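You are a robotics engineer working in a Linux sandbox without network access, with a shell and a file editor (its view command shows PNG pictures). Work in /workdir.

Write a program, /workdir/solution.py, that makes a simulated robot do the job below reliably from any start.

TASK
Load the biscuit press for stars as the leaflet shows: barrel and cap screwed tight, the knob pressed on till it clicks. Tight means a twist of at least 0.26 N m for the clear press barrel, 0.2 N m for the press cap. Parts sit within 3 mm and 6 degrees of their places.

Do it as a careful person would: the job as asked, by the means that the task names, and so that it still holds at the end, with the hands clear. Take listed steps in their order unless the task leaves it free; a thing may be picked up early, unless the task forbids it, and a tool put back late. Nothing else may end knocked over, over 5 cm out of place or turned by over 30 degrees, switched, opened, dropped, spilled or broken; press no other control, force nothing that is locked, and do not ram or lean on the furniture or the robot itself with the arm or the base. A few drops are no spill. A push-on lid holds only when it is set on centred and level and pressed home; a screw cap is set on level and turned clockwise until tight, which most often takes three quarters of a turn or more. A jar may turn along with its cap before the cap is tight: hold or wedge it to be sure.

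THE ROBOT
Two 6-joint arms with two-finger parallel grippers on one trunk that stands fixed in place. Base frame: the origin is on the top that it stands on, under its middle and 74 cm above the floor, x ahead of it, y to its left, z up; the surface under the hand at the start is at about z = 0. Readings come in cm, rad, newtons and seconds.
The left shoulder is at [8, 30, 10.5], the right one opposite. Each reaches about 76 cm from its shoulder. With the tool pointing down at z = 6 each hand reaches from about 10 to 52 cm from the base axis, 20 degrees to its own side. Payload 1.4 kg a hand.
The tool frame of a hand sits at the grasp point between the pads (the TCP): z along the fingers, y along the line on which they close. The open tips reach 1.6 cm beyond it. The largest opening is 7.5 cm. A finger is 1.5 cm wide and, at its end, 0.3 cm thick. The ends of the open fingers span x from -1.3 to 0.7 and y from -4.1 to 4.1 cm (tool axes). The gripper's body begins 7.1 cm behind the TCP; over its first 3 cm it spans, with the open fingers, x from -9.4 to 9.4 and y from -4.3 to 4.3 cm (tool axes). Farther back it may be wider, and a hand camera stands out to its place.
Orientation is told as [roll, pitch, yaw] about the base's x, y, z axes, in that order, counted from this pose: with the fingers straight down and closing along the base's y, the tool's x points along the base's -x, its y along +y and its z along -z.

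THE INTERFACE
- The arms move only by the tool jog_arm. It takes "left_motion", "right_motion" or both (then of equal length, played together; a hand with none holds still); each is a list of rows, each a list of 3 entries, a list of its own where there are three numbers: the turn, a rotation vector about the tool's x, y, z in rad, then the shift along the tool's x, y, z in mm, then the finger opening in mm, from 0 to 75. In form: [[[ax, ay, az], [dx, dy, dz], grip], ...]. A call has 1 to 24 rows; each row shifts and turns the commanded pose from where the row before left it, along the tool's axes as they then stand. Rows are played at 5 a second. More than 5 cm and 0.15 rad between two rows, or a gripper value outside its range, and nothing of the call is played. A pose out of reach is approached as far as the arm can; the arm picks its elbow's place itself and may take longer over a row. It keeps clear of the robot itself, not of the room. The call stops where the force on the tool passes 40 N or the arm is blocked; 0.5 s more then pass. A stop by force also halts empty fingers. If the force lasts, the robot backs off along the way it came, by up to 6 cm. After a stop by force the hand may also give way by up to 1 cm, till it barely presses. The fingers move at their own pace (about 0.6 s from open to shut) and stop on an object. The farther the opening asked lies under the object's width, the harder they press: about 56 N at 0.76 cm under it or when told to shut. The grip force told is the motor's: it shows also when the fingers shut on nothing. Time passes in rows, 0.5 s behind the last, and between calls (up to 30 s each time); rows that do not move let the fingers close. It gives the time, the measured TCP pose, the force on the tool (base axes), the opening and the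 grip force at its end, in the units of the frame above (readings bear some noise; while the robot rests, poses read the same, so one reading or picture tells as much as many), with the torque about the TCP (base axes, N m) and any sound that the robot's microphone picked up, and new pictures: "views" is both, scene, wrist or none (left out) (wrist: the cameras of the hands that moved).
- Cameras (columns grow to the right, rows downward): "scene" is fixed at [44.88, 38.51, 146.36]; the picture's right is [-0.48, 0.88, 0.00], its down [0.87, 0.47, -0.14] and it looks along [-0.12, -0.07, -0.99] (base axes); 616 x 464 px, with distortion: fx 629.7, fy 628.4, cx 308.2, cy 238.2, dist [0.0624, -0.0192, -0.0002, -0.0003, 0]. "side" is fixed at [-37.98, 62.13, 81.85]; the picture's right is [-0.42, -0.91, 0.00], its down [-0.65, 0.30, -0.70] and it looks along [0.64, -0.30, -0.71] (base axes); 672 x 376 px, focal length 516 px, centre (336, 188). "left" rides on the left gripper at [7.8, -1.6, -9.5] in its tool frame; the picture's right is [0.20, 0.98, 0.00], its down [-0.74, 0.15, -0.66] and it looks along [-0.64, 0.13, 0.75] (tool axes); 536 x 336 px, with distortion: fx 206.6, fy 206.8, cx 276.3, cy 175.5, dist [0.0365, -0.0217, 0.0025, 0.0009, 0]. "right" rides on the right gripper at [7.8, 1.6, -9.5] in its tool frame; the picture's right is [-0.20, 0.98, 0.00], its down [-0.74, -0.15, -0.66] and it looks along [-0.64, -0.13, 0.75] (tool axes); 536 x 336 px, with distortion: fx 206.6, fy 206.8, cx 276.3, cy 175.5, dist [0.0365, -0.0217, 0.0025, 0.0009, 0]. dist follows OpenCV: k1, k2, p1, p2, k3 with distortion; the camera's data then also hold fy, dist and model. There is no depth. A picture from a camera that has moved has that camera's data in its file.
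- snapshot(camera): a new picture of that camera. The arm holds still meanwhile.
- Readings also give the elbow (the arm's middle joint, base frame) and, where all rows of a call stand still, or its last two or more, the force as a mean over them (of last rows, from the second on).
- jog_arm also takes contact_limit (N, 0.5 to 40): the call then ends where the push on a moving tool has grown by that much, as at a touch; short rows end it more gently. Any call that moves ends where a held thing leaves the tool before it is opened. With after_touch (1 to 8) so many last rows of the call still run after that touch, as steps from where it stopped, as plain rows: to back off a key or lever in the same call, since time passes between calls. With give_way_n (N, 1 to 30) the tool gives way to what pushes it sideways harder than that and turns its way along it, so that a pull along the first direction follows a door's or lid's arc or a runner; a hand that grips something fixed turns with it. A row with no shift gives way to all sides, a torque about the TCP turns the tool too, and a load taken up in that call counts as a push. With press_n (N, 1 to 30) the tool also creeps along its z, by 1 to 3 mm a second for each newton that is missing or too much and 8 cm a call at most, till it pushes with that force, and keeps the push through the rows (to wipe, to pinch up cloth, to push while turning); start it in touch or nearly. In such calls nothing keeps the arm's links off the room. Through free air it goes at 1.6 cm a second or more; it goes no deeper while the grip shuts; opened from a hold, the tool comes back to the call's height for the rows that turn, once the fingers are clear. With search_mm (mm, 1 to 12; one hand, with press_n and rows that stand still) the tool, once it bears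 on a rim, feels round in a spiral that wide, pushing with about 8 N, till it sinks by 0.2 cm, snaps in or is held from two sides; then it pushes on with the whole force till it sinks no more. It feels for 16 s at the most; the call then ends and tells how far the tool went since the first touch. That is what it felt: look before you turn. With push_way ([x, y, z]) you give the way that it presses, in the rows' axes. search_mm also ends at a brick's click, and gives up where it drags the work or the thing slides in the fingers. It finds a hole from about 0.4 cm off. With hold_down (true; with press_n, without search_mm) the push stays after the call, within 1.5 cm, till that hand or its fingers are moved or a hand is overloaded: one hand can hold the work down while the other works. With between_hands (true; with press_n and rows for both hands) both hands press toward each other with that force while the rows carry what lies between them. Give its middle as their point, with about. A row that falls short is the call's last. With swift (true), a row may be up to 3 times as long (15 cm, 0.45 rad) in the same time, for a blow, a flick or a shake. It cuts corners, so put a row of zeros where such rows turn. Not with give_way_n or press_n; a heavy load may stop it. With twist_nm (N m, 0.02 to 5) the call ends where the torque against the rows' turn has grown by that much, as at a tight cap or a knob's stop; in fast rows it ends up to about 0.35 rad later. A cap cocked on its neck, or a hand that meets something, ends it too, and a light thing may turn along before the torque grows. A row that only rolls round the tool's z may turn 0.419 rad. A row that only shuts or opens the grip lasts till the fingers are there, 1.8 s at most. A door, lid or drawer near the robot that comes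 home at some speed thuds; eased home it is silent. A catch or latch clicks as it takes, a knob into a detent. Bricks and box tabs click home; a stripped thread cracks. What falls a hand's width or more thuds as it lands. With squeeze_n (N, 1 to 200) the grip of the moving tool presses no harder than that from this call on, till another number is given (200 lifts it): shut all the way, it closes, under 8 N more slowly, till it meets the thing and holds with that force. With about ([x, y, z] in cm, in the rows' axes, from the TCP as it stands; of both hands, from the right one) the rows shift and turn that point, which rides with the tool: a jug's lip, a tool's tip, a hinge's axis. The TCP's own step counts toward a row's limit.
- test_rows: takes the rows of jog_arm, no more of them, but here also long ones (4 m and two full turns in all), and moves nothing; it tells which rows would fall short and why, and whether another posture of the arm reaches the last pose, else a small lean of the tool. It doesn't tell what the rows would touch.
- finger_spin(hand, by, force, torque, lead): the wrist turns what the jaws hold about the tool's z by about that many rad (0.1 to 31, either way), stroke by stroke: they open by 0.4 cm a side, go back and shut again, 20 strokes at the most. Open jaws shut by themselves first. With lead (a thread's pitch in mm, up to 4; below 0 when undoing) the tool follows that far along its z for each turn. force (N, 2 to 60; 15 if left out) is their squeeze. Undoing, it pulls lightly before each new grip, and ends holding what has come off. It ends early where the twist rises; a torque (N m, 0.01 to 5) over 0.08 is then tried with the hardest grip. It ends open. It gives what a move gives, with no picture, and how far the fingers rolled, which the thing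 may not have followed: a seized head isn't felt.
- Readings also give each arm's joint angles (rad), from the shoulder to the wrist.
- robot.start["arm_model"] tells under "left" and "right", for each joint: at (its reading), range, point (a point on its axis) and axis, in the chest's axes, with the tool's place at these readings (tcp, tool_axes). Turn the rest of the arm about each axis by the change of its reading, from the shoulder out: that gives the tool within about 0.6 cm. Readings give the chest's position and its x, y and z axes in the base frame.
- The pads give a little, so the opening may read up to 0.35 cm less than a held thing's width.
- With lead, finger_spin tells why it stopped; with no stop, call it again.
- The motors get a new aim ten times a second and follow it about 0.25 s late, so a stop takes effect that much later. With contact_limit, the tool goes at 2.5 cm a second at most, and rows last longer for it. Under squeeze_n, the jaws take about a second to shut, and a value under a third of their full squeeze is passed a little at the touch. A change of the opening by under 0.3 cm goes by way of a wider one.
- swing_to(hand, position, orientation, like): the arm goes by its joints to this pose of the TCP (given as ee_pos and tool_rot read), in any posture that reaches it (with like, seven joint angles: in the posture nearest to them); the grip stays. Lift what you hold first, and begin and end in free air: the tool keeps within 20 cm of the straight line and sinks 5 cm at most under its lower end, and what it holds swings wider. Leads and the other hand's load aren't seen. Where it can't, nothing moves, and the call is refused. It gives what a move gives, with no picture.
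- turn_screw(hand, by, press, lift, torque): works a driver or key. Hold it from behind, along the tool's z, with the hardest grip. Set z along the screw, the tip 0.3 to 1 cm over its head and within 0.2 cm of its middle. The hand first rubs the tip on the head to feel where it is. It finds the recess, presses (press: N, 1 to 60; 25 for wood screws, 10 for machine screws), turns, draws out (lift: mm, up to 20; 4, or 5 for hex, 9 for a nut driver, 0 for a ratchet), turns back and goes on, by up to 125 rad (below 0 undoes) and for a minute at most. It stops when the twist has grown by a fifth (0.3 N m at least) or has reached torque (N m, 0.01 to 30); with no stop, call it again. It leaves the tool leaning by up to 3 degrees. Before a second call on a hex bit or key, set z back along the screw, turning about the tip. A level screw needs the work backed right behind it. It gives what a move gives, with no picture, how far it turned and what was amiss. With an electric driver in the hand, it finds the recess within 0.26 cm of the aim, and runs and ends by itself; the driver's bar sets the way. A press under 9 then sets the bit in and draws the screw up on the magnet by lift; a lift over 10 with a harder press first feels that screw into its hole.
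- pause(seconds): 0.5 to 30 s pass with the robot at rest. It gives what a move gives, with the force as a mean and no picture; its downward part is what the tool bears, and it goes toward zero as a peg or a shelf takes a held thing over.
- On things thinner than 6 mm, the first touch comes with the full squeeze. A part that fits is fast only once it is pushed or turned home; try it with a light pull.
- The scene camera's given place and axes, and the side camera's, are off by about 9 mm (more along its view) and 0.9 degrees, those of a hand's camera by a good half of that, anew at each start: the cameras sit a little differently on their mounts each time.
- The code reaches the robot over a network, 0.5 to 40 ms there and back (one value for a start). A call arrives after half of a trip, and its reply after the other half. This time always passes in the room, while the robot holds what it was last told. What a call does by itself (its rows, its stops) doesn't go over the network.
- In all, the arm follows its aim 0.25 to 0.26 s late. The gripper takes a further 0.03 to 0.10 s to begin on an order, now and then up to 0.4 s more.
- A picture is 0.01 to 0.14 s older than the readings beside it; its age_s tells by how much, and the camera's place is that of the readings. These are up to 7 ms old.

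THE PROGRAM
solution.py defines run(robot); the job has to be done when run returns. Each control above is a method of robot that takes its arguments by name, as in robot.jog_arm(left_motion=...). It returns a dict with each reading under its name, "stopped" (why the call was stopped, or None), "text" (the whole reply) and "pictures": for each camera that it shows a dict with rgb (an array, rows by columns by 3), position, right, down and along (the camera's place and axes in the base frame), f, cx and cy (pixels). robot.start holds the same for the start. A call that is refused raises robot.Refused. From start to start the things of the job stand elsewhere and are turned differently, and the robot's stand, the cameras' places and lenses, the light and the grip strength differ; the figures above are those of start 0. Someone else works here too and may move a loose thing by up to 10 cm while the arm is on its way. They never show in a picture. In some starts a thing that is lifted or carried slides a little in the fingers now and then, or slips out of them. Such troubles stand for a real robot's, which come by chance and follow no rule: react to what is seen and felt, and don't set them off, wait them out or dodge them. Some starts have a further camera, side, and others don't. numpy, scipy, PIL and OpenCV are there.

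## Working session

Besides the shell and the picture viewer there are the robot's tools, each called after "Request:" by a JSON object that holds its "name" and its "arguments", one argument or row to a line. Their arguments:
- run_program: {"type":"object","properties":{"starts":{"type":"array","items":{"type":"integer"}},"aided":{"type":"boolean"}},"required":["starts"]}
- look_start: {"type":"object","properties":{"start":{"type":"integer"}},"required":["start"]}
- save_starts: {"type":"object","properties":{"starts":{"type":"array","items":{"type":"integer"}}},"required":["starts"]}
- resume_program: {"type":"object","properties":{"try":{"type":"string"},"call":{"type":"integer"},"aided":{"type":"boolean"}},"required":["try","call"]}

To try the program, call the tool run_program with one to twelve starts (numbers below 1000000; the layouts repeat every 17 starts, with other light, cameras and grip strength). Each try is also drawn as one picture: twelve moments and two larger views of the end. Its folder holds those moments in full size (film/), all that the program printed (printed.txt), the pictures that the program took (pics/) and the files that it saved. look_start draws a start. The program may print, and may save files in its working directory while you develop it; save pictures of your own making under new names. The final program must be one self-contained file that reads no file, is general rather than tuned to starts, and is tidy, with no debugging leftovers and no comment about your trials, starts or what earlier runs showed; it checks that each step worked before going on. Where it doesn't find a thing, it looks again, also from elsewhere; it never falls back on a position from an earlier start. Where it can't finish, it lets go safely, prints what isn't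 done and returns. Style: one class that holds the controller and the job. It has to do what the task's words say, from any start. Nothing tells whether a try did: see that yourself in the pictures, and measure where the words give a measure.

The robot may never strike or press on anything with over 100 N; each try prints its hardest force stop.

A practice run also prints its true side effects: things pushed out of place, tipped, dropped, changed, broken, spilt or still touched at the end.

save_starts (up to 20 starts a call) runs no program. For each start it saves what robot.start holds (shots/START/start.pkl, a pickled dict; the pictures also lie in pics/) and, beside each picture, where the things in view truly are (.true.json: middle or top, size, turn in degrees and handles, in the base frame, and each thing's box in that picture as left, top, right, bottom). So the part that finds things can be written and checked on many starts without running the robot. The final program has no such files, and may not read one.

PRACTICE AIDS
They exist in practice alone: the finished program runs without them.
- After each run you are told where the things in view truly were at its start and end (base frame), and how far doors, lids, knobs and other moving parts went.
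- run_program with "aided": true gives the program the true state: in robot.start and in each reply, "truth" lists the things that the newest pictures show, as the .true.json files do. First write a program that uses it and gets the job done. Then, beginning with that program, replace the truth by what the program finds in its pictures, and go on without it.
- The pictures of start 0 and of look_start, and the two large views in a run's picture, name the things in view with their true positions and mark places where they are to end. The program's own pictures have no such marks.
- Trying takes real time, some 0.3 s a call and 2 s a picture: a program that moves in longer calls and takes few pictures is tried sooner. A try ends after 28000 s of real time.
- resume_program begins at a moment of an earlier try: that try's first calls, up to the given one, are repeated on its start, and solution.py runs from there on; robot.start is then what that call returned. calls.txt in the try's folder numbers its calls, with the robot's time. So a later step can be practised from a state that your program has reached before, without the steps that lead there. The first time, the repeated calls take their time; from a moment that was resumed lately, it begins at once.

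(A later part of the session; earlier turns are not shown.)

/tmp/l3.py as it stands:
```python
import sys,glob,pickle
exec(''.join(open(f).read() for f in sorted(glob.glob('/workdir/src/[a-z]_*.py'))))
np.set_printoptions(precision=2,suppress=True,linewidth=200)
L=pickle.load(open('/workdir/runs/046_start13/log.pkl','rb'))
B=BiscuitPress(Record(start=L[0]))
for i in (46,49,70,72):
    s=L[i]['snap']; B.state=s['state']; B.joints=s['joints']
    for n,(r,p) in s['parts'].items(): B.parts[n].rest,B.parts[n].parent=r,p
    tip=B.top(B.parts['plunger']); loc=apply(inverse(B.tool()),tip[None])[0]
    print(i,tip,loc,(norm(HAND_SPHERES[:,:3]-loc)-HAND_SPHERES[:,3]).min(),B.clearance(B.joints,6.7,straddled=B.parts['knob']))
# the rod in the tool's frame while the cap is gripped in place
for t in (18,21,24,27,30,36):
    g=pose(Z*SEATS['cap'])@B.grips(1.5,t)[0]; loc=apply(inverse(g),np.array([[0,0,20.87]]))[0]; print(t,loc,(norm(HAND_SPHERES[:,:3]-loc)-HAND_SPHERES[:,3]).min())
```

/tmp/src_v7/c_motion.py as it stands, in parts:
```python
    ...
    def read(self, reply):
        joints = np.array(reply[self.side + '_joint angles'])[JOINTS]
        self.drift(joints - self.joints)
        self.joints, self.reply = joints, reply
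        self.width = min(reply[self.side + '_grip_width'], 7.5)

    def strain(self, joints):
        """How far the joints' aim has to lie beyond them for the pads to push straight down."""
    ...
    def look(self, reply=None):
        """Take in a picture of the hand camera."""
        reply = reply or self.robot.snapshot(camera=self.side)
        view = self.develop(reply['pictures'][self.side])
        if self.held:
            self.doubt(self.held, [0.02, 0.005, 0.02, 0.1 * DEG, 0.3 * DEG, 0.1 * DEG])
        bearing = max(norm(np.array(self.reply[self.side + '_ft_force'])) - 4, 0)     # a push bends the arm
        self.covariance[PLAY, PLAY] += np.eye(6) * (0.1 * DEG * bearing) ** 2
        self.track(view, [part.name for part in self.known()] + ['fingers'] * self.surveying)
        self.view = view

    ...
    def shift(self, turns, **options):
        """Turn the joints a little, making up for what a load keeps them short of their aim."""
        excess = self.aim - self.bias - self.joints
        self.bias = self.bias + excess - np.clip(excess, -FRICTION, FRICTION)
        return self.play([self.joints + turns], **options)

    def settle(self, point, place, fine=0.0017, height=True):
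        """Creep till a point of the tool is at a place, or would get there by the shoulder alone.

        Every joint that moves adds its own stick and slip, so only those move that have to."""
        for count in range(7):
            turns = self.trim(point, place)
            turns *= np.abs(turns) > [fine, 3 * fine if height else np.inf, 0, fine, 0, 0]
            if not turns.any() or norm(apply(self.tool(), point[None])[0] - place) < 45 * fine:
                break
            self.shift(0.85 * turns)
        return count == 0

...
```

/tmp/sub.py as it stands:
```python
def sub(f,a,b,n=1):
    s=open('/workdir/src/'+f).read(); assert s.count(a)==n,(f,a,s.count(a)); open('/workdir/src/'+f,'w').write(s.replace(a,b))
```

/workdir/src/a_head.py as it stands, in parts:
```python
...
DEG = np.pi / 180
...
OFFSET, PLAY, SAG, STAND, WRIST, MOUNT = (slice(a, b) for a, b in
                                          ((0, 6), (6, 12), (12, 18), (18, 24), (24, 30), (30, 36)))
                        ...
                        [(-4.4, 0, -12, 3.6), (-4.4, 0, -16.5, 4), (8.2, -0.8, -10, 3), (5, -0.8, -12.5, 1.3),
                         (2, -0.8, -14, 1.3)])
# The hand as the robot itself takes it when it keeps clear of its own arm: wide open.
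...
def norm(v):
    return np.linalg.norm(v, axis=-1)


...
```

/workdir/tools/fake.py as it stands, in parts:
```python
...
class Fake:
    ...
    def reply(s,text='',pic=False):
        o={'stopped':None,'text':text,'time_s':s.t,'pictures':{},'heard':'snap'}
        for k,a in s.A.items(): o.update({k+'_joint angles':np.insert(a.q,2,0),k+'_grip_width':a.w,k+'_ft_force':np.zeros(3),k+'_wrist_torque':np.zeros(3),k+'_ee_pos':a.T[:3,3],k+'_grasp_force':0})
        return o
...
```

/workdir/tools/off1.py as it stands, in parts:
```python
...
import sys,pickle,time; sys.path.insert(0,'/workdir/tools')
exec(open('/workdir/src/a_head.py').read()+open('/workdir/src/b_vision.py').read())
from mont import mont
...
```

```bash
cd /workdir && cat > /tmp/e2.py <<'EOF'
exec(open('/tmp/sub.py').read())
sub('a_head.py', """                         (2, -0.8, -14, 1.3)])""", """                         (2, -0.8, -14, 1.3), (2, 0, -9.2, 2.1), (4.8, 0, -9.2, 2.1)])""")
sub('c_motion.py', """        self.width = min(reply[self.side + '_grip_width'], 7.5)
""", """        self.width = min(reply[self.side + '_grip_width'], 7.5)
        self.force = norm(np.array(reply[self.side + '_ft_force']))
""")
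sub('c_motion.py', """        bearing = max(norm(np.array(self.reply[self.side + '_ft_force'])) - 4, 0)     # a push bends the arm
        self.covariance[PLAY, PLAY] += np.eye(6) * (0.1 * DEG * bearing) ** 2
""", """        self.covariance[PLAY, PLAY] += np.eye(6) * (0.1 * DEG * max(self.force - 4, 0)) ** 2    # a push bends the arm
""")
sub('c_motion.py', """            self.shift(0.85 * turns)
""", """            if self.shift(0.85 * turns) or self.force > 15:     # the hand bears on something
                break
""")
EOF
python3 /tmp/e2.py && python3 final.py && awk 'length>120' solution.py; python3 /tmp/l3.py | head -4; ./par.sh tools/fake.py 0 1 2 3 4 5 6 7 8 9 10 11 12 13 14 15 16 | grep 'q3\|Stopped\|Error\|FAILED' | cut -c1-200
```

```text
1730 lines
46 [21.46 14.06  9.9 ] [-0.1   0.73 -5.62] 1.511647523700673 1.1292166110228465
49 [21.47 14.06  9.9 ] [ 1.91  0.89 -7.98] -0.5847590544597272 -0.9316109885715274
70 [22.21 14.21  9.94] [ 0.34  0.54 -5.28] 1.8943557220022682 1.4807397473879438
72 [22.21 14.21  9.94] [ 2.62  0.62 -7.52] -0.20067618210020366 -0.6335005307447574
1 318 129 24 471 14 [31.36 17.88] q3 0.53 fo10 put0 st0 ri0 ba16 put0 do55 put0 do22 pl22 ca21 put0 sl24 kn0 put0 kn26 
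0 318 129 24 475 17 [31.36 17.88] q3 0.85 fo10 put0 st0 ri0 ba90@3.3 put90 ba65 put0 ba16 put0 do26 pl22 ca24 put0 sl24 kn30 
2 306 122 22 455 13 [31.36 17.88] q3 0.58 fo10 put0 st0 ri0 ba16 put0 do55 put0 do22 pl22 ca24 put0 sl24 kn26 
3 309 122 22 464 14 [31.36 17.88] q3 0.53 st0 ri0 ba16 put0 do30 pl22 ca0(1.1) put0 ca24 put0 sl0 put0 sl24 kn26 
4 299 115 20 446 11 [31.36 17.88] q3 0.71 fo10 put0 st0 ri0 ba16 put0 do22 pl22 ca24 put0 sl24 kn26 
5 301 115 20 452 11 [31.36 17.88] q3 0.86 fo10 put0 st0 ri0 ba16 put0 do22 pl22 ca24(1.2) put0 sl24 kn26 
6 308 122 22 455 13 [31.94 31.81] q3 0.53 fo10 put0 st0 ri0 ba16 put0 do34 pl22 ca24 put0 sl0 put0 sl24 kn26 
7 295 115 20 443 11 [23.99  8.55] q3 0.53 fo30 put0 st0 ri0 ba16 put0 do38 pl22 ca24 put0 sl24 kn26 
8 296 115 20 451 11 [31.36 17.88] q3 0.74 fo10 put0 st0 ri0 ba16 put0 do26 pl22 ca27 put0 sl24 kn26 
9 286 108 18 434 11 [31.36 17.88] q3 0.71 st0 ri0 ba16 put0 do22 pl22 ca27 put0 sl24 kn30 
10 290 110 18 436 11 [31.36 17.88] q3 0.54 st0 ri0 ba16 put0 do26 pl22 ca24 put0 sl24 kn26 
11 298 115 20 445 12 [31.36 17.88] q3 0.53 fo10 put0 st0 ri0 ba16 put0 do34 pl22 ca24(1.3) put0 sl30 kn26 
12 296 115 20 437 11 [24.7  11.94] q3 0.76 fo10 put0 st0 ri0 ba16 put0 do26 pl22(1.3) ca27 put0 sl24 kn26 
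13 299 115 20 456 12 [22.72 10.08] q3 0.75 fo10 put0 st0 ri0 ba16 put0 do22 pl22 ca24(1.3) put0 sl24 kn26 
14 318 129 24 472 14 [31.36 17.88] q3 0.56 fo10 put0 st0 ri0 ba16 put0 do45 put0 do22 pl22 ca24 put0 sl24 kn0 put0 kn26 
15 299 115 20 449 11 [32.93 31.88] q3 0.52 fo10 put0 st0 ri0 ba16 put0 do38 pl22 ca21(1.1) put0 sl24 kn26 
16 296 115 20 453 11 [32.93 31.88] q3 0.56 fo10 put0 st16 ri8 ba16 put0 do38 pl22 ca27 put0 sl24 kn26 
```

```bash
cd /workdir && python3 final.py && cp solution.py /tmp/final_v3.py && rm -rf /tmp/src_v8 && cp -r src /tmp/src_v8 && grep -n "open(\|pickle\|truth\|note(\|checkpoint" solution.py; diff /tmp/final_v2.py solution.py | grep -c '^[<>]'
```

```text
1730 lines
146
```

Request:
{"name": "run_program", "arguments": {
  "starts": [412,413,414,415,416,417,418,419,420,421]
}}

```text
start 412: the program ran to its end; ended at 727 s after 511 calls; force stops 0; side effects: none; picture: runs/047_start412/film.png
truly, at the start (base frame, cm): press foot middle [20.4, 35.2, 1.6], turned 88.0 degrees; star disc middle [51.9, 19.1, 2.0], turned 176.0 degrees; sealing ring middle [53.0, 33.9, 2.0], turned 176.0 degrees; roll of chilled dough middle [41.5, 16.5, 4.5], turned -117.0 degrees; plunger middle [42.2, 24.7, 5.0], turned 39.0 degrees; brass stop sleeve middle [32.8, 6.6, 1.1], turned 170.0 degrees; clear press barrel middle [27.0, 13.2, 5.5], turned 164.0 degrees; press cap middle [26.8, 24.5, 1.4], turned 2.0 degrees; palm knob middle [11.4, 11.5, 1.7], turned 38.0 degrees; clover disc middle [52.5, 26.5, 2.0], turned 176.0 degrees; disc rest middle [52.2, 22.8, 0.9], turned 86.0 degrees; leaflet middle [32.9, -9.0, 13.3], turned 177.0 degrees; ribbon disc middle [51.4, 11.8, 2.0], turned 176.0 degrees; dough dish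 middle [63.0, 15.5, 0.5], turned -180.0 degrees
truly, at the end (base frame, cm): press foot middle [28.7, 19.5, 1.6], turned -12.0 degrees; star disc middle [28.7, 19.4, 1.8], turned 5.0 degrees; sealing ring middle [28.7, 19.4, 2.2], turned -147.0 degrees; roll of chilled dough middle [28.6, 19.5, 6.5], turned -170.0 degrees; plunger middle [28.6, 19.5, 15.9], turned -23.0 degrees; brass stop sleeve middle [28.6, 19.5, 16.1], turned 180.0 degrees; clear press barrel middle [28.7, 19.5, 7.9], turned 101.0 degrees; press cap middle [28.7, 19.5, 13.6], turned -71.0 degrees; palm knob middle [28.6, 19.5, 21.0], turned 57.0 degrees; leaflet middle [32.9, -9.0, 13.3], turned 177.0 degrees
Trying the foot again because the foot slipped out of the fingers.
The barrel is tight, by a twist of 0.63 N m.
Trying the dough again because the dough slipped out of the fingers.
The cap is tight, by a twist of 0.71 N m.
The knob has clicked.
The press is loaded for stars.

start 413: the program ran to its end; ended at 647 s after 430 calls; force stops 0; side effects: none; picture: runs/047_start413/film.png
truly, at the start (base frame, cm): press foot middle [29.1, 37.6, 1.6], turned -19.0 degrees; star disc middle [46.4, 20.7, 2.0], turned 179.0 degrees; sealing ring middle [46.5, 35.5, 2.0], turned 179.0 degrees; roll of chilled dough middle [36.1, 19.5, 4.5], turned -67.0 degrees; plunger middle [18.9, 38.1, 5.0], turned 103.0 degrees; brass stop sleeve middle [18.8, 2.3, 1.1], turned 173.0 degrees; clear press barrel middle [33.2, 27.1, 5.5], turned 100.0 degrees; press cap middle [6.1, 12.2, 1.4], turned 85.0 degrees; palm knob middle [26.3, 27.6, 1.7], turned -11.0 degrees; clover disc middle [46.4, 28.1, 2.0], turned 179.0 degrees; disc rest middle [46.4, 24.4, 0.9], turned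 89.0 degrees; ribbon disc middle [46.3, 13.3, 2.0], turned 179.0 degrees; leaflet middle [45.1, -7.1, 13.3], turned -175.0 degrees; dough dish middle [63.0, 15.5, 0.5], turned -180.0 degrees
truly, at the end (base frame, cm): press foot middle [27.0, 14.8, 1.6], turned -166.0 degrees; star disc middle [27.0, 14.8, 1.8], turned 140.0 degrees; sealing ring middle [26.9, 14.7, 2.2], turned 36.0 degrees; roll of chilled dough middle [26.8, 14.8, 6.5], turned -146.0 degrees; plunger middle [26.9, 14.8, 15.9], turned -51.0 degrees; brass stop sleeve middle [26.9, 14.8, 16.1], turned -165.0 degrees; clear press barrel middle [27.0, 14.8, 7.9], turned 28.0 degrees; press cap middle [27.0, 14.8, 13.6], turned 121.0 degrees; palm knob middle [26.9, 14.8, 21.0], turned -59.0 degrees; ribbon disc middle [45.5, 13.4, 2.0], turned 178.0 degrees; leaflet middle [45.1, -7.1, 13.3], turned -175.0 degrees; clover disc middle [45.8, 28.2, 2.0], turned 178.0 degrees; disc rest middle [45.5, 24.5, 0.9], turned 89.0 degrees
The barrel is tight, by a twist of 0.56 N m.
The cap is tight, by a twist of 0.59 N m.
The knob has clicked.
The press is loaded for stars.

start 414: the program ran to its end; ended at 642 s after 411 calls; force stops 0; side effects: none; picture: runs/047_start414/film.png
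truly, at the start (base frame, cm): press foot middle [38.4, 34.1, 1.6], turned 83.0 degrees; star disc middle [50.9, 20.1, 2.0], turned -180.0 degrees; sealing ring middle [50.9, 34.9, 2.0], turned -180.0 degrees; roll of chilled dough middle [61.4, 25.9, 4.5], turned 16.0 degrees; plunger middle [13.6, 8.2, 5.0], turned 148.0 degrees; brass stop sleeve middle [11.7, 17.6, 1.1], turned 157.0 degrees; clear press barrel middle [28.7, 28.1, 5.5], turned 30.0 degrees; press cap middle [26.7, 14.3, 1.4], turned 159.0 degrees; palm knob middle [42.4, 17.7, 1.7], turned 78.0 degrees; clover disc middle [50.9, 27.5, 2.0], turned -180.0 degrees; disc rest middle [50.9, 23.8, 0.9], turned 90.0 degrees; leaflet middle [45.6, -11.4, 13.3], turned -170.0 degrees; ribbon disc middle [50.9, 12.7, 2.0], turned -180.0 degrees; dough dish middle [63.0, 15.5, 0.5], turned -180.0 degrees
truly, at the end (base frame, cm): press foot middle [28.5, 19.1, 1.6], turned -63.0 degrees; star disc middle [28.5, 19.1, 1.8], turned 95.0 degrees; sealing ring middle [28.5, 19.1, 2.2], turned -46.0 degrees; roll of chilled dough middle [28.4, 19.2, 6.5], turned -113.0 degrees; plunger middle [28.5, 19.2, 15.9], turned 88.0 degrees; brass stop sleeve middle [28.5, 19.2, 16.1], turned 174.0 degrees; clear press barrel middle [28.5, 19.1, 7.9], turned -114.0 degrees; press cap middle [28.5, 19.1, 13.6], turned 49.0 degrees; palm knob middle [28.5, 19.2, 21.0], turned 102.0 degrees; leaflet middle [45.6, -11.4, 13.3], turned -170.0 degrees
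The barrel is tight, by a twist of 0.63 N m.
Trying the cap again because the cap is not where it was.
The cap is tight, by a twist of 0.65 N m.
The knob has clicked.
The press is loaded for stars.

start 415: the program ran to its end; ended at 804 s after 535 calls; force stops 0; side effects: none; picture: runs/047_start415/film.png
truly, at the start (base frame, cm): press foot middle [60.4, 31.2, 1.6], turned -154.0 degrees; star disc middle [47.2, 17.9, 2.0], turned 179.0 degrees; sealing ring middle [47.6, 32.7, 2.0], turned 179.0 degrees; roll of chilled dough middle [58.9, 1.6, 4.5], turned -88.0 degrees; plunger middle [32.4, 20.4, 5.0], turned -56.0 degrees; brass stop sleeve middle [31.4, 26.6, 1.1], turned -21.0 degrees; clear press barrel middle [26.2, 3.1, 5.5], turned -21.0 degrees; press cap middle [23.4, 30.7, 1.4], turned 152.0 degrees; palm knob middle [24.2, 21.1, 1.7], turned -82.0 degrees; clover disc middle [47.4, 25.3, 2.0], turned 179.0 degrees; leaflet middle [39.0, -16.0, 13.3], turned 169.0 degrees; disc rest middle [47.3, 21.6, 0.9], turned 89.0 degrees; ribbon disc middle [47.0, 10.5, 2.0], turned 179.0 degrees; dough dish middle [58.0, 10.5, 0.5], turned -180.0 degrees
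truly, at the end (base frame, cm): press foot middle [23.6, 9.0, 1.6], turned 25.0 degrees; star disc middle [23.6, 9.0, 1.8], turned 99.0 degrees; sealing ring middle [23.6, 9.0, 2.2], turned -40.0 degrees; roll of chilled dough middle [23.6, 9.1, 6.5], turned 178.0 degrees; plunger middle [23.6, 9.1, 15.9], turned -159.0 degrees; brass stop sleeve middle [23.6, 9.0, 16.1], turned 21.0 degrees; clear press barrel middle [23.6, 9.0, 7.9], turned -138.0 degrees; press cap middle [23.6, 9.0, 13.6], turned 65.0 degrees; palm knob middle [23.6, 9.1, 21.0], turned -125.0 degrees; leaflet middle [39.0, -16.1, 13.3], turned 169.0 degrees
Trying the barrel again because the barrel slipped out of the fingers.
The barrel is tight, by a twist of 0.56 N m.
The cap is tight, by a twist of 0.59 N m.
Trying the sleeve again because the sleeve slipped out of the fingers.
The knob has clicked.
The press is loaded for stars.

start 416: the program ran to its end; ended at 641 s after 416 calls; force stops 0; side effects: none; picture: runs/047_start416/film.png
truly, at the start (base frame, cm): press foot middle [30.6, 37.3, 1.6], turned -10.0 degrees; star disc middle [52.2, 16.1, 2.0], turned -179.0 degrees; sealing ring middle [52.0, 30.9, 2.0], turned -179.0 degrees; roll of chilled dough middle [42.0, 27.5, 4.5], turned 69.0 degrees; plunger middle [33.6, 15.5, 5.0], turned -92.0 degrees; brass stop sleeve middle [38.0, 33.5, 1.1], turned -52.0 degrees; clear press barrel middle [23.1, 24.0, 5.5], turned -167.0 degrees; press cap middle [33.7, 24.1, 1.4], turned -173.0 degrees; palm knob middle [22.2, 34.0, 1.7], turned -81.0 degrees; clover disc middle [52.1, 23.5, 2.0], turned -179.0 degrees; disc rest middle [52.1, 19.8, 0.9], turned 91.0 degrees; leaflet middle [43.0, -10.6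, 13.3], turned 167.0 degrees; ribbon disc middle [52.3, 8.7, 2.0], turned -179.0 degrees; dough dish middle [63.0, 15.5, 0.5], turned -180.0 degrees
truly, at the end (base frame, cm): press foot middle [28.4, 19.7, 1.6], turned -114.0 degrees; star disc middle [28.4, 19.7, 1.8], turned -2.0 degrees; sealing ring middle [28.4, 19.6, 2.2], turned 172.0 degrees; roll of chilled dough middle [28.4, 19.7, 6.5], turned -5.0 degrees; plunger middle [28.3, 19.7, 15.9], turned -138.0 degrees; brass stop sleeve middle [28.3, 19.6, 16.1], turned -89.0 degrees; clear press barrel middle [28.4, 19.7, 7.9], turned 113.0 degrees; press cap middle [28.4, 19.7, 13.6], turned 115.0 degrees; palm knob middle [28.3, 19.7, 21.0], turned -147.0 degrees; leaflet middle [43.0, -10.6, 13.3], turned 167.0 degrees
The barrel is tight, by a twist of 0.59 N m.
The cap is tight, by a twist of 0.67 N m.
The knob has clicked.
The press is loaded for stars.

start 417: the program ran to its end; ended at 618 s after 409 calls; force stops 0; side effects: none; picture: runs/047_start417/film.png
truly, at the start (base frame, cm): press foot middle [27.3, 24.8, 1.6], turned -68.0 degrees; star disc middle [52.8, 18.3, 2.0], turned 180.0 degrees; sealing ring middle [52.8, 33.1, 2.0], turned 180.0 degrees; roll of chilled dough middle [42.9, 20.1, 4.5], turned 152.0 degrees; plunger middle [32.6, 11.1, 5.0], turned -121.0 degrees; brass stop sleeve middle [41.0, 11.2, 1.1], turned -69.0 degrees; clear press barrel middle [16.4, 23.6, 5.5], turned -30.0 degrees; press cap middle [32.0, 37.5, 1.4], turned 70.0 degrees; palm knob middle [3.8, 10.9, 1.7], turned -104.0 degrees; clover disc middle [52.8, 25.7, 2.0], turned 180.0 degrees; disc rest middle [52.8, 22.0, 0.9], turned 90.0 degrees; leaflet middle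 [42.8, -7.3, 13.3], turned 173.0 degrees; ribbon disc middle [52.8, 10.9, 2.0], turned 180.0 degrees; dough dish middle [63.0, 15.5, 0.5], turned 180.0 degrees
truly, at the end (base frame, cm): press foot middle [28.6, 18.9, 1.6], turned 143.0 degrees; star disc middle [28.6, 19.0, 1.8], turned 91.0 degrees; sealing ring middle [28.6, 19.0, 2.2], turned -102.0 degrees; roll of chilled dough middle [28.6, 19.1, 6.5], turned -31.0 degrees; plunger middle [28.5, 19.0, 15.9], turned 101.0 degrees; brass stop sleeve middle [28.6, 19.0, 16.1], turned -100.0 degrees; clear press barrel middle [28.6, 18.9, 7.9], turned 170.0 degrees; press cap middle [28.6, 18.9, 13.6], turned -116.0 degrees; palm knob middle [28.5, 19.0, 21.0], turned -50.0 degrees; leaflet middle [42.8, -7.3, 13.3], turned 173.0 degrees
The barrel is tight, by a twist of 0.58 N m.
The cap is tight, by a twist of 0.60 N m.
The knob has clicked.
The press is loaded for stars.

start 418: the program ran to its end; ended at 710 s after 516 calls; force stops 0; side effects: none; picture: runs/047_start418/film.png
truly, at the start (base frame, cm): press foot middle [16.8, 6.5, 1.6], turned -36.0 degrees; star disc middle [46.1, 15.1, 2.0], turned -177.0 degrees; sealing ring middle [45.2, 29.9, 2.0], turned -177.0 degrees; roll of chilled dough middle [58.1, 34.2, 4.5], turned -30.0 degrees; plunger middle [34.1, 5.9, 5.0], turned 38.0 degrees; brass stop sleeve middle [11.8, 15.4, 1.1], turned 116.0 degrees; clear press barrel middle [34.4, 17.5, 5.5], turned 173.0 degrees; press cap middle [31.3, 29.8, 1.4], turned -64.0 degrees; palm knob middle [21.2, 34.1, 1.7], turned 30.0 degrees; clover disc middle [45.6, 22.5, 2.0], turned -177.0 degrees; disc rest middle [45.9, 18.8, 0.9], turned 93.0 degrees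; leaflet middle [35.6, -13.1, 13.3], turned 177.0 degrees; ribbon disc middle [46.5, 7.7, 2.0], turned -177.0 degrees; dough dish middle [63.0, 15.5, 0.5], turned -180.0 degrees
truly, at the end (base frame, cm): press foot middle [28.9, 19.2, 1.6], turned -23.0 degrees; star disc middle [29.0, 19.3, 1.8], turned 177.0 degrees; sealing ring middle [28.9, 19.3, 2.2], turned -179.0 degrees; roll of chilled dough middle [28.8, 19.3, 6.5], turned -86.0 degrees; plunger middle [28.9, 19.3, 15.9], turned -15.0 degrees; brass stop sleeve middle [28.9, 19.3, 16.1], turned 129.0 degrees; clear press barrel middle [28.9, 19.2, 7.9], turned 139.0 degrees; press cap middle [28.9, 19.2, 13.6], turned -129.0 degrees; palm knob middle [28.9, 19.3, 21.0], turned -42.0 degrees; leaflet middle [35.6, -13.1, 13.3], turned 177.0 degrees; clover disc middle [46.0, 22.5, 2.0], turned -173.0 degrees; disc rest middle [46.6, 18.7, 0.9], turned 99.0 degrees
The barrel is tight, by a twist of 0.59 N m.
Trying the cap again because the cap does not fit on the plunger.
The cap is tight, by a twist of 0.64 N m.
The knob has clicked.
The press is loaded for stars.

start 419: the program ran to its end; ended at 703 s after 455 calls; force stops 0; side effects: none; picture: runs/047_start419/film.png
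truly, at the start (base frame, cm): press foot middle [10.8, 8.9, 1.6], turned 20.0 degrees; star disc middle [52.5, 16.8, 2.0], turned -174.0 degrees; sealing ring middle [51.0, 31.6, 2.0], turned -174.0 degrees; roll of chilled dough middle [62.4, 25.7, 4.5], turned 77.0 degrees; plunger middle [42.2, 25.0, 5.0], turned 47.0 degrees; brass stop sleeve middle [21.8, -0.6, 1.1], turned -58.0 degrees; clear press barrel middle [39.8, 33.9, 5.5], turned -173.0 degrees; press cap middle [28.9, 31.4, 1.4], turned -73.0 degrees; palm knob middle [20.6, 35.1, 1.7], turned 22.0 degrees; clover disc middle [51.8, 24.2, 2.0], turned -174.0 degrees; disc rest middle [52.2, 20.5, 0.9], turned 96.0 degrees; leaflet middle [48.9, -6.8, 13.3], turned 179.0 degrees; ribbon disc middle [53.3, 9.5, 2.0], turned -174.0 degrees; dough dish middle [63.0, 15.5, 0.5], turned -180.0 degrees
truly, at the end (base frame, cm): press foot middle [28.3, 19.7, 1.6], turned 88.0 degrees; star disc middle [28.3, 19.7, 1.8], turned -177.0 degrees; sealing ring middle [28.3, 19.7, 2.2], turned 25.0 degrees; roll of chilled dough middle [28.2, 19.8, 6.5], turned 56.0 degrees; plunger middle [28.2, 19.7, 15.9], turned 14.0 degrees; brass stop sleeve middle [28.2, 19.7, 16.1], turned -15.0 degrees; clear press barrel middle [28.3, 19.7, 7.9], turned 112.0 degrees; press cap middle [28.3, 19.7, 13.6], turned -139.0 degrees; palm knob middle [28.2, 19.7, 21.0], turned -50.0 degrees; leaflet middle [48.9, -6.8, 13.3], turned 179.0 degrees
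The barrel is tight, by a twist of 0.58 N m.
Trying the dough again because the dough is not where it was.
The cap is tight, by a twist of 0.63 N m.
Trying the sleeve again because the sleeve is not where it was.
The knob has clicked.
The press is loaded for stars.

start 420: the program ran to its end; ended at 623 s after 416 calls; force stops 0; side effects: none; picture: runs/047_start420/film.png
truly, at the start (base frame, cm): press foot middle [28.3, 36.1, 1.6], turned -152.0 degrees; star disc middle [52.6, 19.9, 2.0], turned -178.0 degrees; sealing ring middle [52.2, 34.7, 2.0], turned -178.0 degrees; roll of chilled dough middle [38.6, 6.7, 4.5], turned 25.0 degrees; plunger middle [19.3, 17.5, 5.0], turned 19.0 degrees; brass stop sleeve middle [43.3, 20.1, 1.1], turned 159.0 degrees; clear press barrel middle [29.8, 19.0, 5.5], turned 101.0 degrees; press cap middle [42.1, 36.1, 1.4], turned -44.0 degrees; palm knob middle [37.0, 22.3, 1.7], turned -93.0 degrees; clover disc middle [52.4, 27.3, 2.0], turned -178.0 degrees; disc rest middle [52.5, 23.6, 0.9], turned 92.0 degrees; leaflet middle [42.3, -10.6, 13.3], turned -180.0 degrees; ribbon disc middle [52.8, 12.5, 2.0], turned -178.0 degrees; dough dish middle [63.0, 15.5, 0.5], turned -180.0 degrees
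truly, at the end (base frame, cm): press foot middle [23.9, 11.7, 1.6], turned 81.0 degrees; star disc middle [23.8, 11.7, 1.8], turned -31.0 degrees; sealing ring middle [23.9, 11.7, 2.2], turned -24.0 degrees; roll of chilled dough middle [23.9, 11.7, 6.5], turned 57.0 degrees; plunger middle [23.9, 11.7, 15.9], turned 41.0 degrees; brass stop sleeve middle [23.9, 11.8, 16.1], turned 124.0 degrees; clear press barrel middle [23.9, 11.7, 7.9], turned -2.0 degrees; press cap middle [23.9, 11.7, 13.6], turned -24.0 degrees; palm knob middle [23.9, 11.7, 21.0], turned -123.0 degrees; leaflet middle [42.3, -10.6, 13.3], turned -180.0 degrees
The barrel is tight, by a twist of 0.57 N m.
The cap is tight, by a twist of 0.58 N m.
The knob has clicked.
The press is loaded for stars.

start 421: the program ran to its end; ended at 668 s after 456 calls; force stops 0; side effects: none; picture: runs/047_start421/film.png
truly, at the start (base frame, cm): press foot middle [43.5, 37.4, 1.6], turned 126.0 degrees; star disc middle [47.9, 11.9, 2.0], turned 166.0 degrees; sealing ring middle [51.3, 26.3, 2.0], turned 166.0 degrees; roll of chilled dough middle [35.3, 10.0, 4.5], turned -169.0 degrees; plunger middle [21.4, 14.2, 5.0], turned 109.0 degrees; brass stop sleeve middle [30.0, 28.6, 1.1], turned 79.0 degrees; clear press barrel middle [30.5, 35.2, 5.5], turned -10.0 degrees; press cap middle [21.5, 32.4, 1.4], turned -164.0 degrees; palm knob middle [33.8, 21.3, 1.7], turned -26.0 degrees; clover disc middle [49.6, 19.1, 2.0], turned 166.0 degrees; disc rest middle [48.7, 15.5, 0.9], turned 76.0 degrees; leaflet middle [30.9, -12.5, 13.3], turned 174.0 degrees; ribbon disc middle [46.1, 4.7, 2.0], turned 166.0 degrees; dough dish middle [63.0, 15.5, 0.5], turned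 -180.0 degrees
truly, at the end (base frame, cm): press foot middle [21.8, 11.4, 1.6], turned -48.0 degrees; star disc middle [21.8, 11.5, 1.8], turned 155.0 degrees; sealing ring middle [21.9, 11.5, 2.2], turned -14.0 degrees; roll of chilled dough middle [21.8, 11.5, 6.5], turned 149.0 degrees; plunger middle [21.8, 11.5, 15.9], turned 79.0 degrees; brass stop sleeve middle [21.8, 11.5, 16.1], turned 31.0 degrees; clear press barrel middle [21.8, 11.4, 7.9], turned -98.0 degrees; press cap middle [21.8, 11.4, 13.6], turned 80.0 degrees; palm knob middle [21.8, 11.5, 21.0], turned -56.0 degrees; leaflet middle [30.9, -12.5, 13.3], turned 174.0 degrees; ribbon disc middle [46.1, 4.7, 2.0], turned 166.0 degrees
The barrel is tight, by a twist of 0.59 N m.
The cap is tight, by a twist of 0.65 N m.
The knob has clicked.
The press is loaded for stars.
```

```bash
cd /workdir && cmp solution.py /tmp/final_v3.py && cmp solution.py runs/047_start418/solution.py && echo same; grep -n '#' solution.py | cut -c1-170; for s in 413 418; do ls runs/047_start$s/pics | grep -c png; ls runs/047_start$s/film | tr '\n' ' '; done; cat runs/047_start418/printed.txt
```

```text
same
19:DOWN = np.diag([-1.0, 1.0, -1.0])           # tool axes with the fingers straight down
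20:JOINTS = [0, 1, 3, 4, 5, 6]                 # the third of the seven listed joints is fixed
21:FRICTION = np.array([5, 7.5, 8, 5, 5, 5]) * 1e-3    # how far each joint trails its command
22:STIFFNESS = np.array([80, 80, 80, 10, 10, 10]) * 100     # N cm for each rad that a joint is held off its aim
23:STRAIGHTEST = 0.5                           # the least bend of the elbow that the arm can be relied on to hold
24:ELBOW_DROP = (0.4, 0.7, 1.1, 1.6), (6.2, 3.7, 2.2, 0)   # at these bends its housing hangs so far below the model's
25:LASH = np.array([1.6, 0, 0, 0, 1.4, 0]) * 1e-3      # and how far its link trails the joint
27:# Half sections (radius, height), outer side going up. A third entry marks a rounded corner.
47:SQUAT = 'cap', 'sleeve', 'knob'              # these may land any way up, and look much the same in all
49:# One finger, with y counted from its inner face: the edges that the camera sees, and its bulk.
55:# The filter's state: errors of the arm and of the camera's mount, then six numbers for each part.
60:SEEN, SURE = 0.25, 0.42                     # the evidence that bears out an expected part, and a new find
61:FAR = 60                                    # the farthest that a part is looked for from
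62:CELL = 12                                   # places of the table's grid, each way, that share one outline
64:REST = 1.8                                  # the height of the rest that the discs lie on
66:# Spheres (x, y, z, radius) that cover a finger, and the rest of the hand with its camera.
73:# The hand as the robot itself takes it when it keeps clear of its own arm: wide open.
77:# How each part is gripped: the height of the pads on it, its width there, the squeeze and the tool's best tilts.
85:# Where each part belongs: the height of its lower end over the foot's.
88:TURNS, PITCH = 3, 0.2                       # of both threads
89:TIGHT = 0.55                                # N m: what either thread needs, and as much again for friction
90:# Where the left hand holds the press for the right one, and the right arm's way up between wall and leaflet.
94:# Ways across the table: direct, or at some shares of the way with the arm raised or folded.
99:# Where the hand looks from: distance and bearing from the arm's base, outward tilt and roll.
103:STANDING = np.array([1, 1, 0.02, 0, 0, 0])  # the ways in which a standing part can be off
104:SLIDING = np.array([0.35, 0.02, 0.35, DEG, 7 * DEG, DEG])       # and one that slides between the pads
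184:        # At the start the fingertips are where they are read, give or take little.
199:    # ------------------------------------------------------------------ the arm's geometry
254:    # ------------------------------------------------------------------ the parts
368:    # ------------------------------------------------------------------ pictures
419:        mirroring = part.name == 'sleeve' and part.parent == 'foot'      # brass on the red cap
498:    # ------------------------------------------------------------------ the filter
525:        rows = np.c_[pull, np.cross(arms, pull), np.sign(contrast)]     # the last column: bright sides bloom
592:    # ------------------------------------------------------------------ searching the pictures
688:            # The upright outline fits other attitudes fairly well too, so it has to win by a margin.
726:    # ------------------------------------------------------------------ moving
789:        self.covariance[PLAY, PLAY] += np.eye(6) * (0.1 * DEG * max(self.force - 4, 0)) ** 2    # a push bends the arm
837:            if self.shift(0.85 * turns) or self.force > 15:     # the hand bears on something
841:    # ------------------------------------------------------------------ keeping clear
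958:        if self.held is not self.parts['foot']:     # only the press is heavy enough to keep the arm off its aim
967:    # ------------------------------------------------------------------ looking for things
985:        # The plainest parts come first, as each find makes the arm's pose surer for the next.
1055:    # ------------------------------------------------------------------ picking and putting down
1126:        drop = np.abs(goals[..., 2, 1]) * self.wide(part) / 2      # of the lower fingertip
1198:                part.rest = part.rest @ pose(Z * part.height, turn(X * np.pi))      # either end will do for the top
1302:        # The elbow comes low on the way to a far part.
1314:    # ------------------------------------------------------------------ fitting one part to another
1416:    # ------------------------------------------------------------------ screwing
1542:    # ------------------------------------------------------------------ the steps of the leaflet
1643:    # ------------------------------------------------------------------ the job
1672:            if self.held is part and part.name in SQUAT and part.mishaps > 1:   # it may be held the wrong way up
161
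00_0s.png 01_26s.png 02_79s.png 03_107s.png 04_137s.png 05_171s.png 06_212s.png 07_267s.png 08_330s.png 09_431s.png 10_538s.png 11_647s.png 197
00_0s.png 01_26s.png 02_83s.png 03_105s.png 04_135s.png 05_171s.png 06_229s.png 07_292s.png 08_362s.png 09_444s.png 10_577s.png 11_710s.png The barrel is tight, by a twist of 0.59 N m.
Trying the cap again because the cap does not fit on the plunger.
The cap is tight, by a twist of 0.64 N m.
The knob has clicked.
The press is loaded for stars.
```

View /workdir/runs/047_start418/film.png

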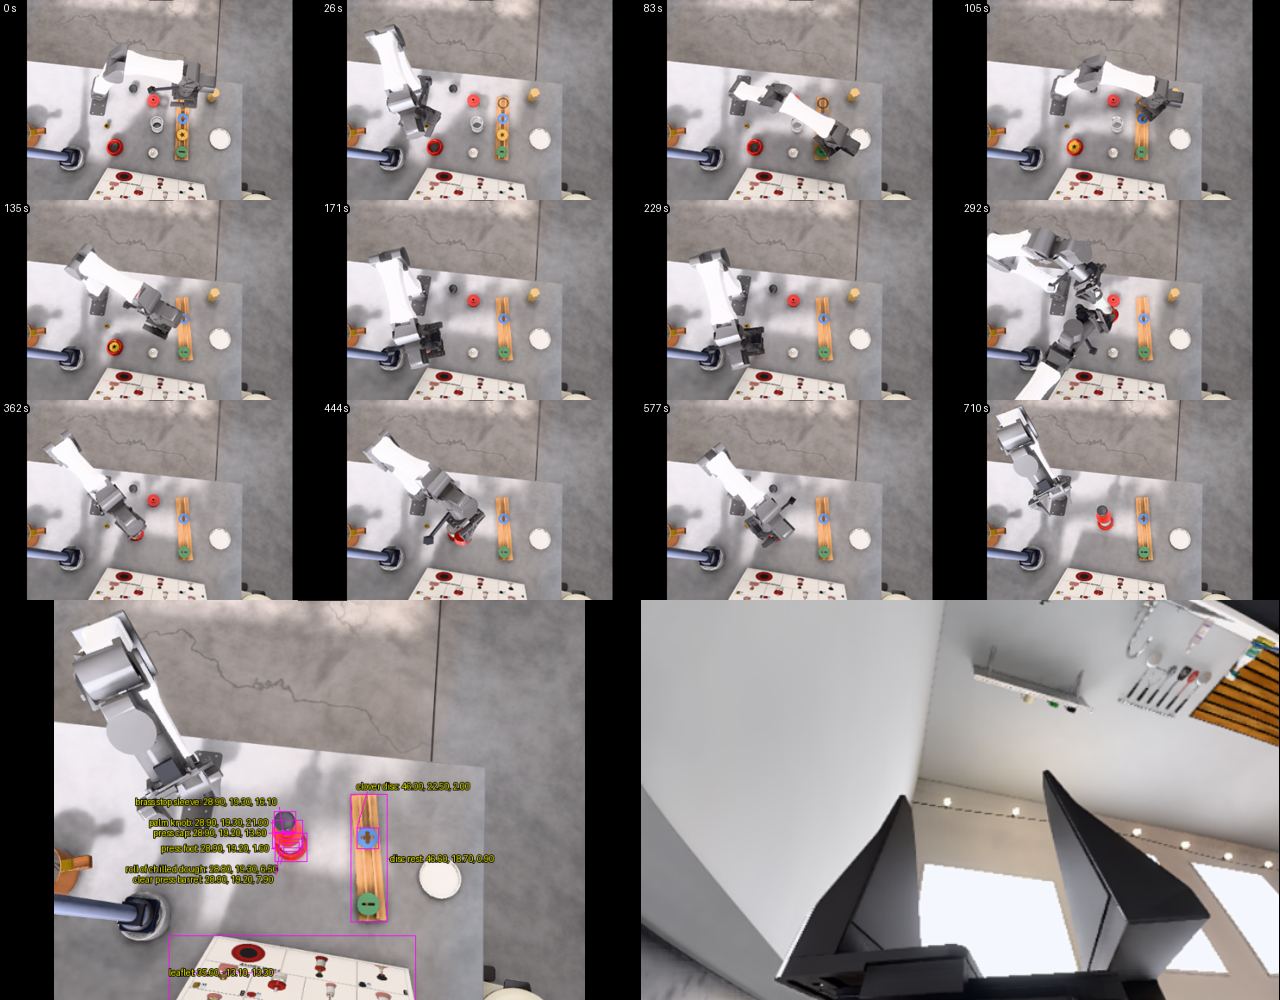

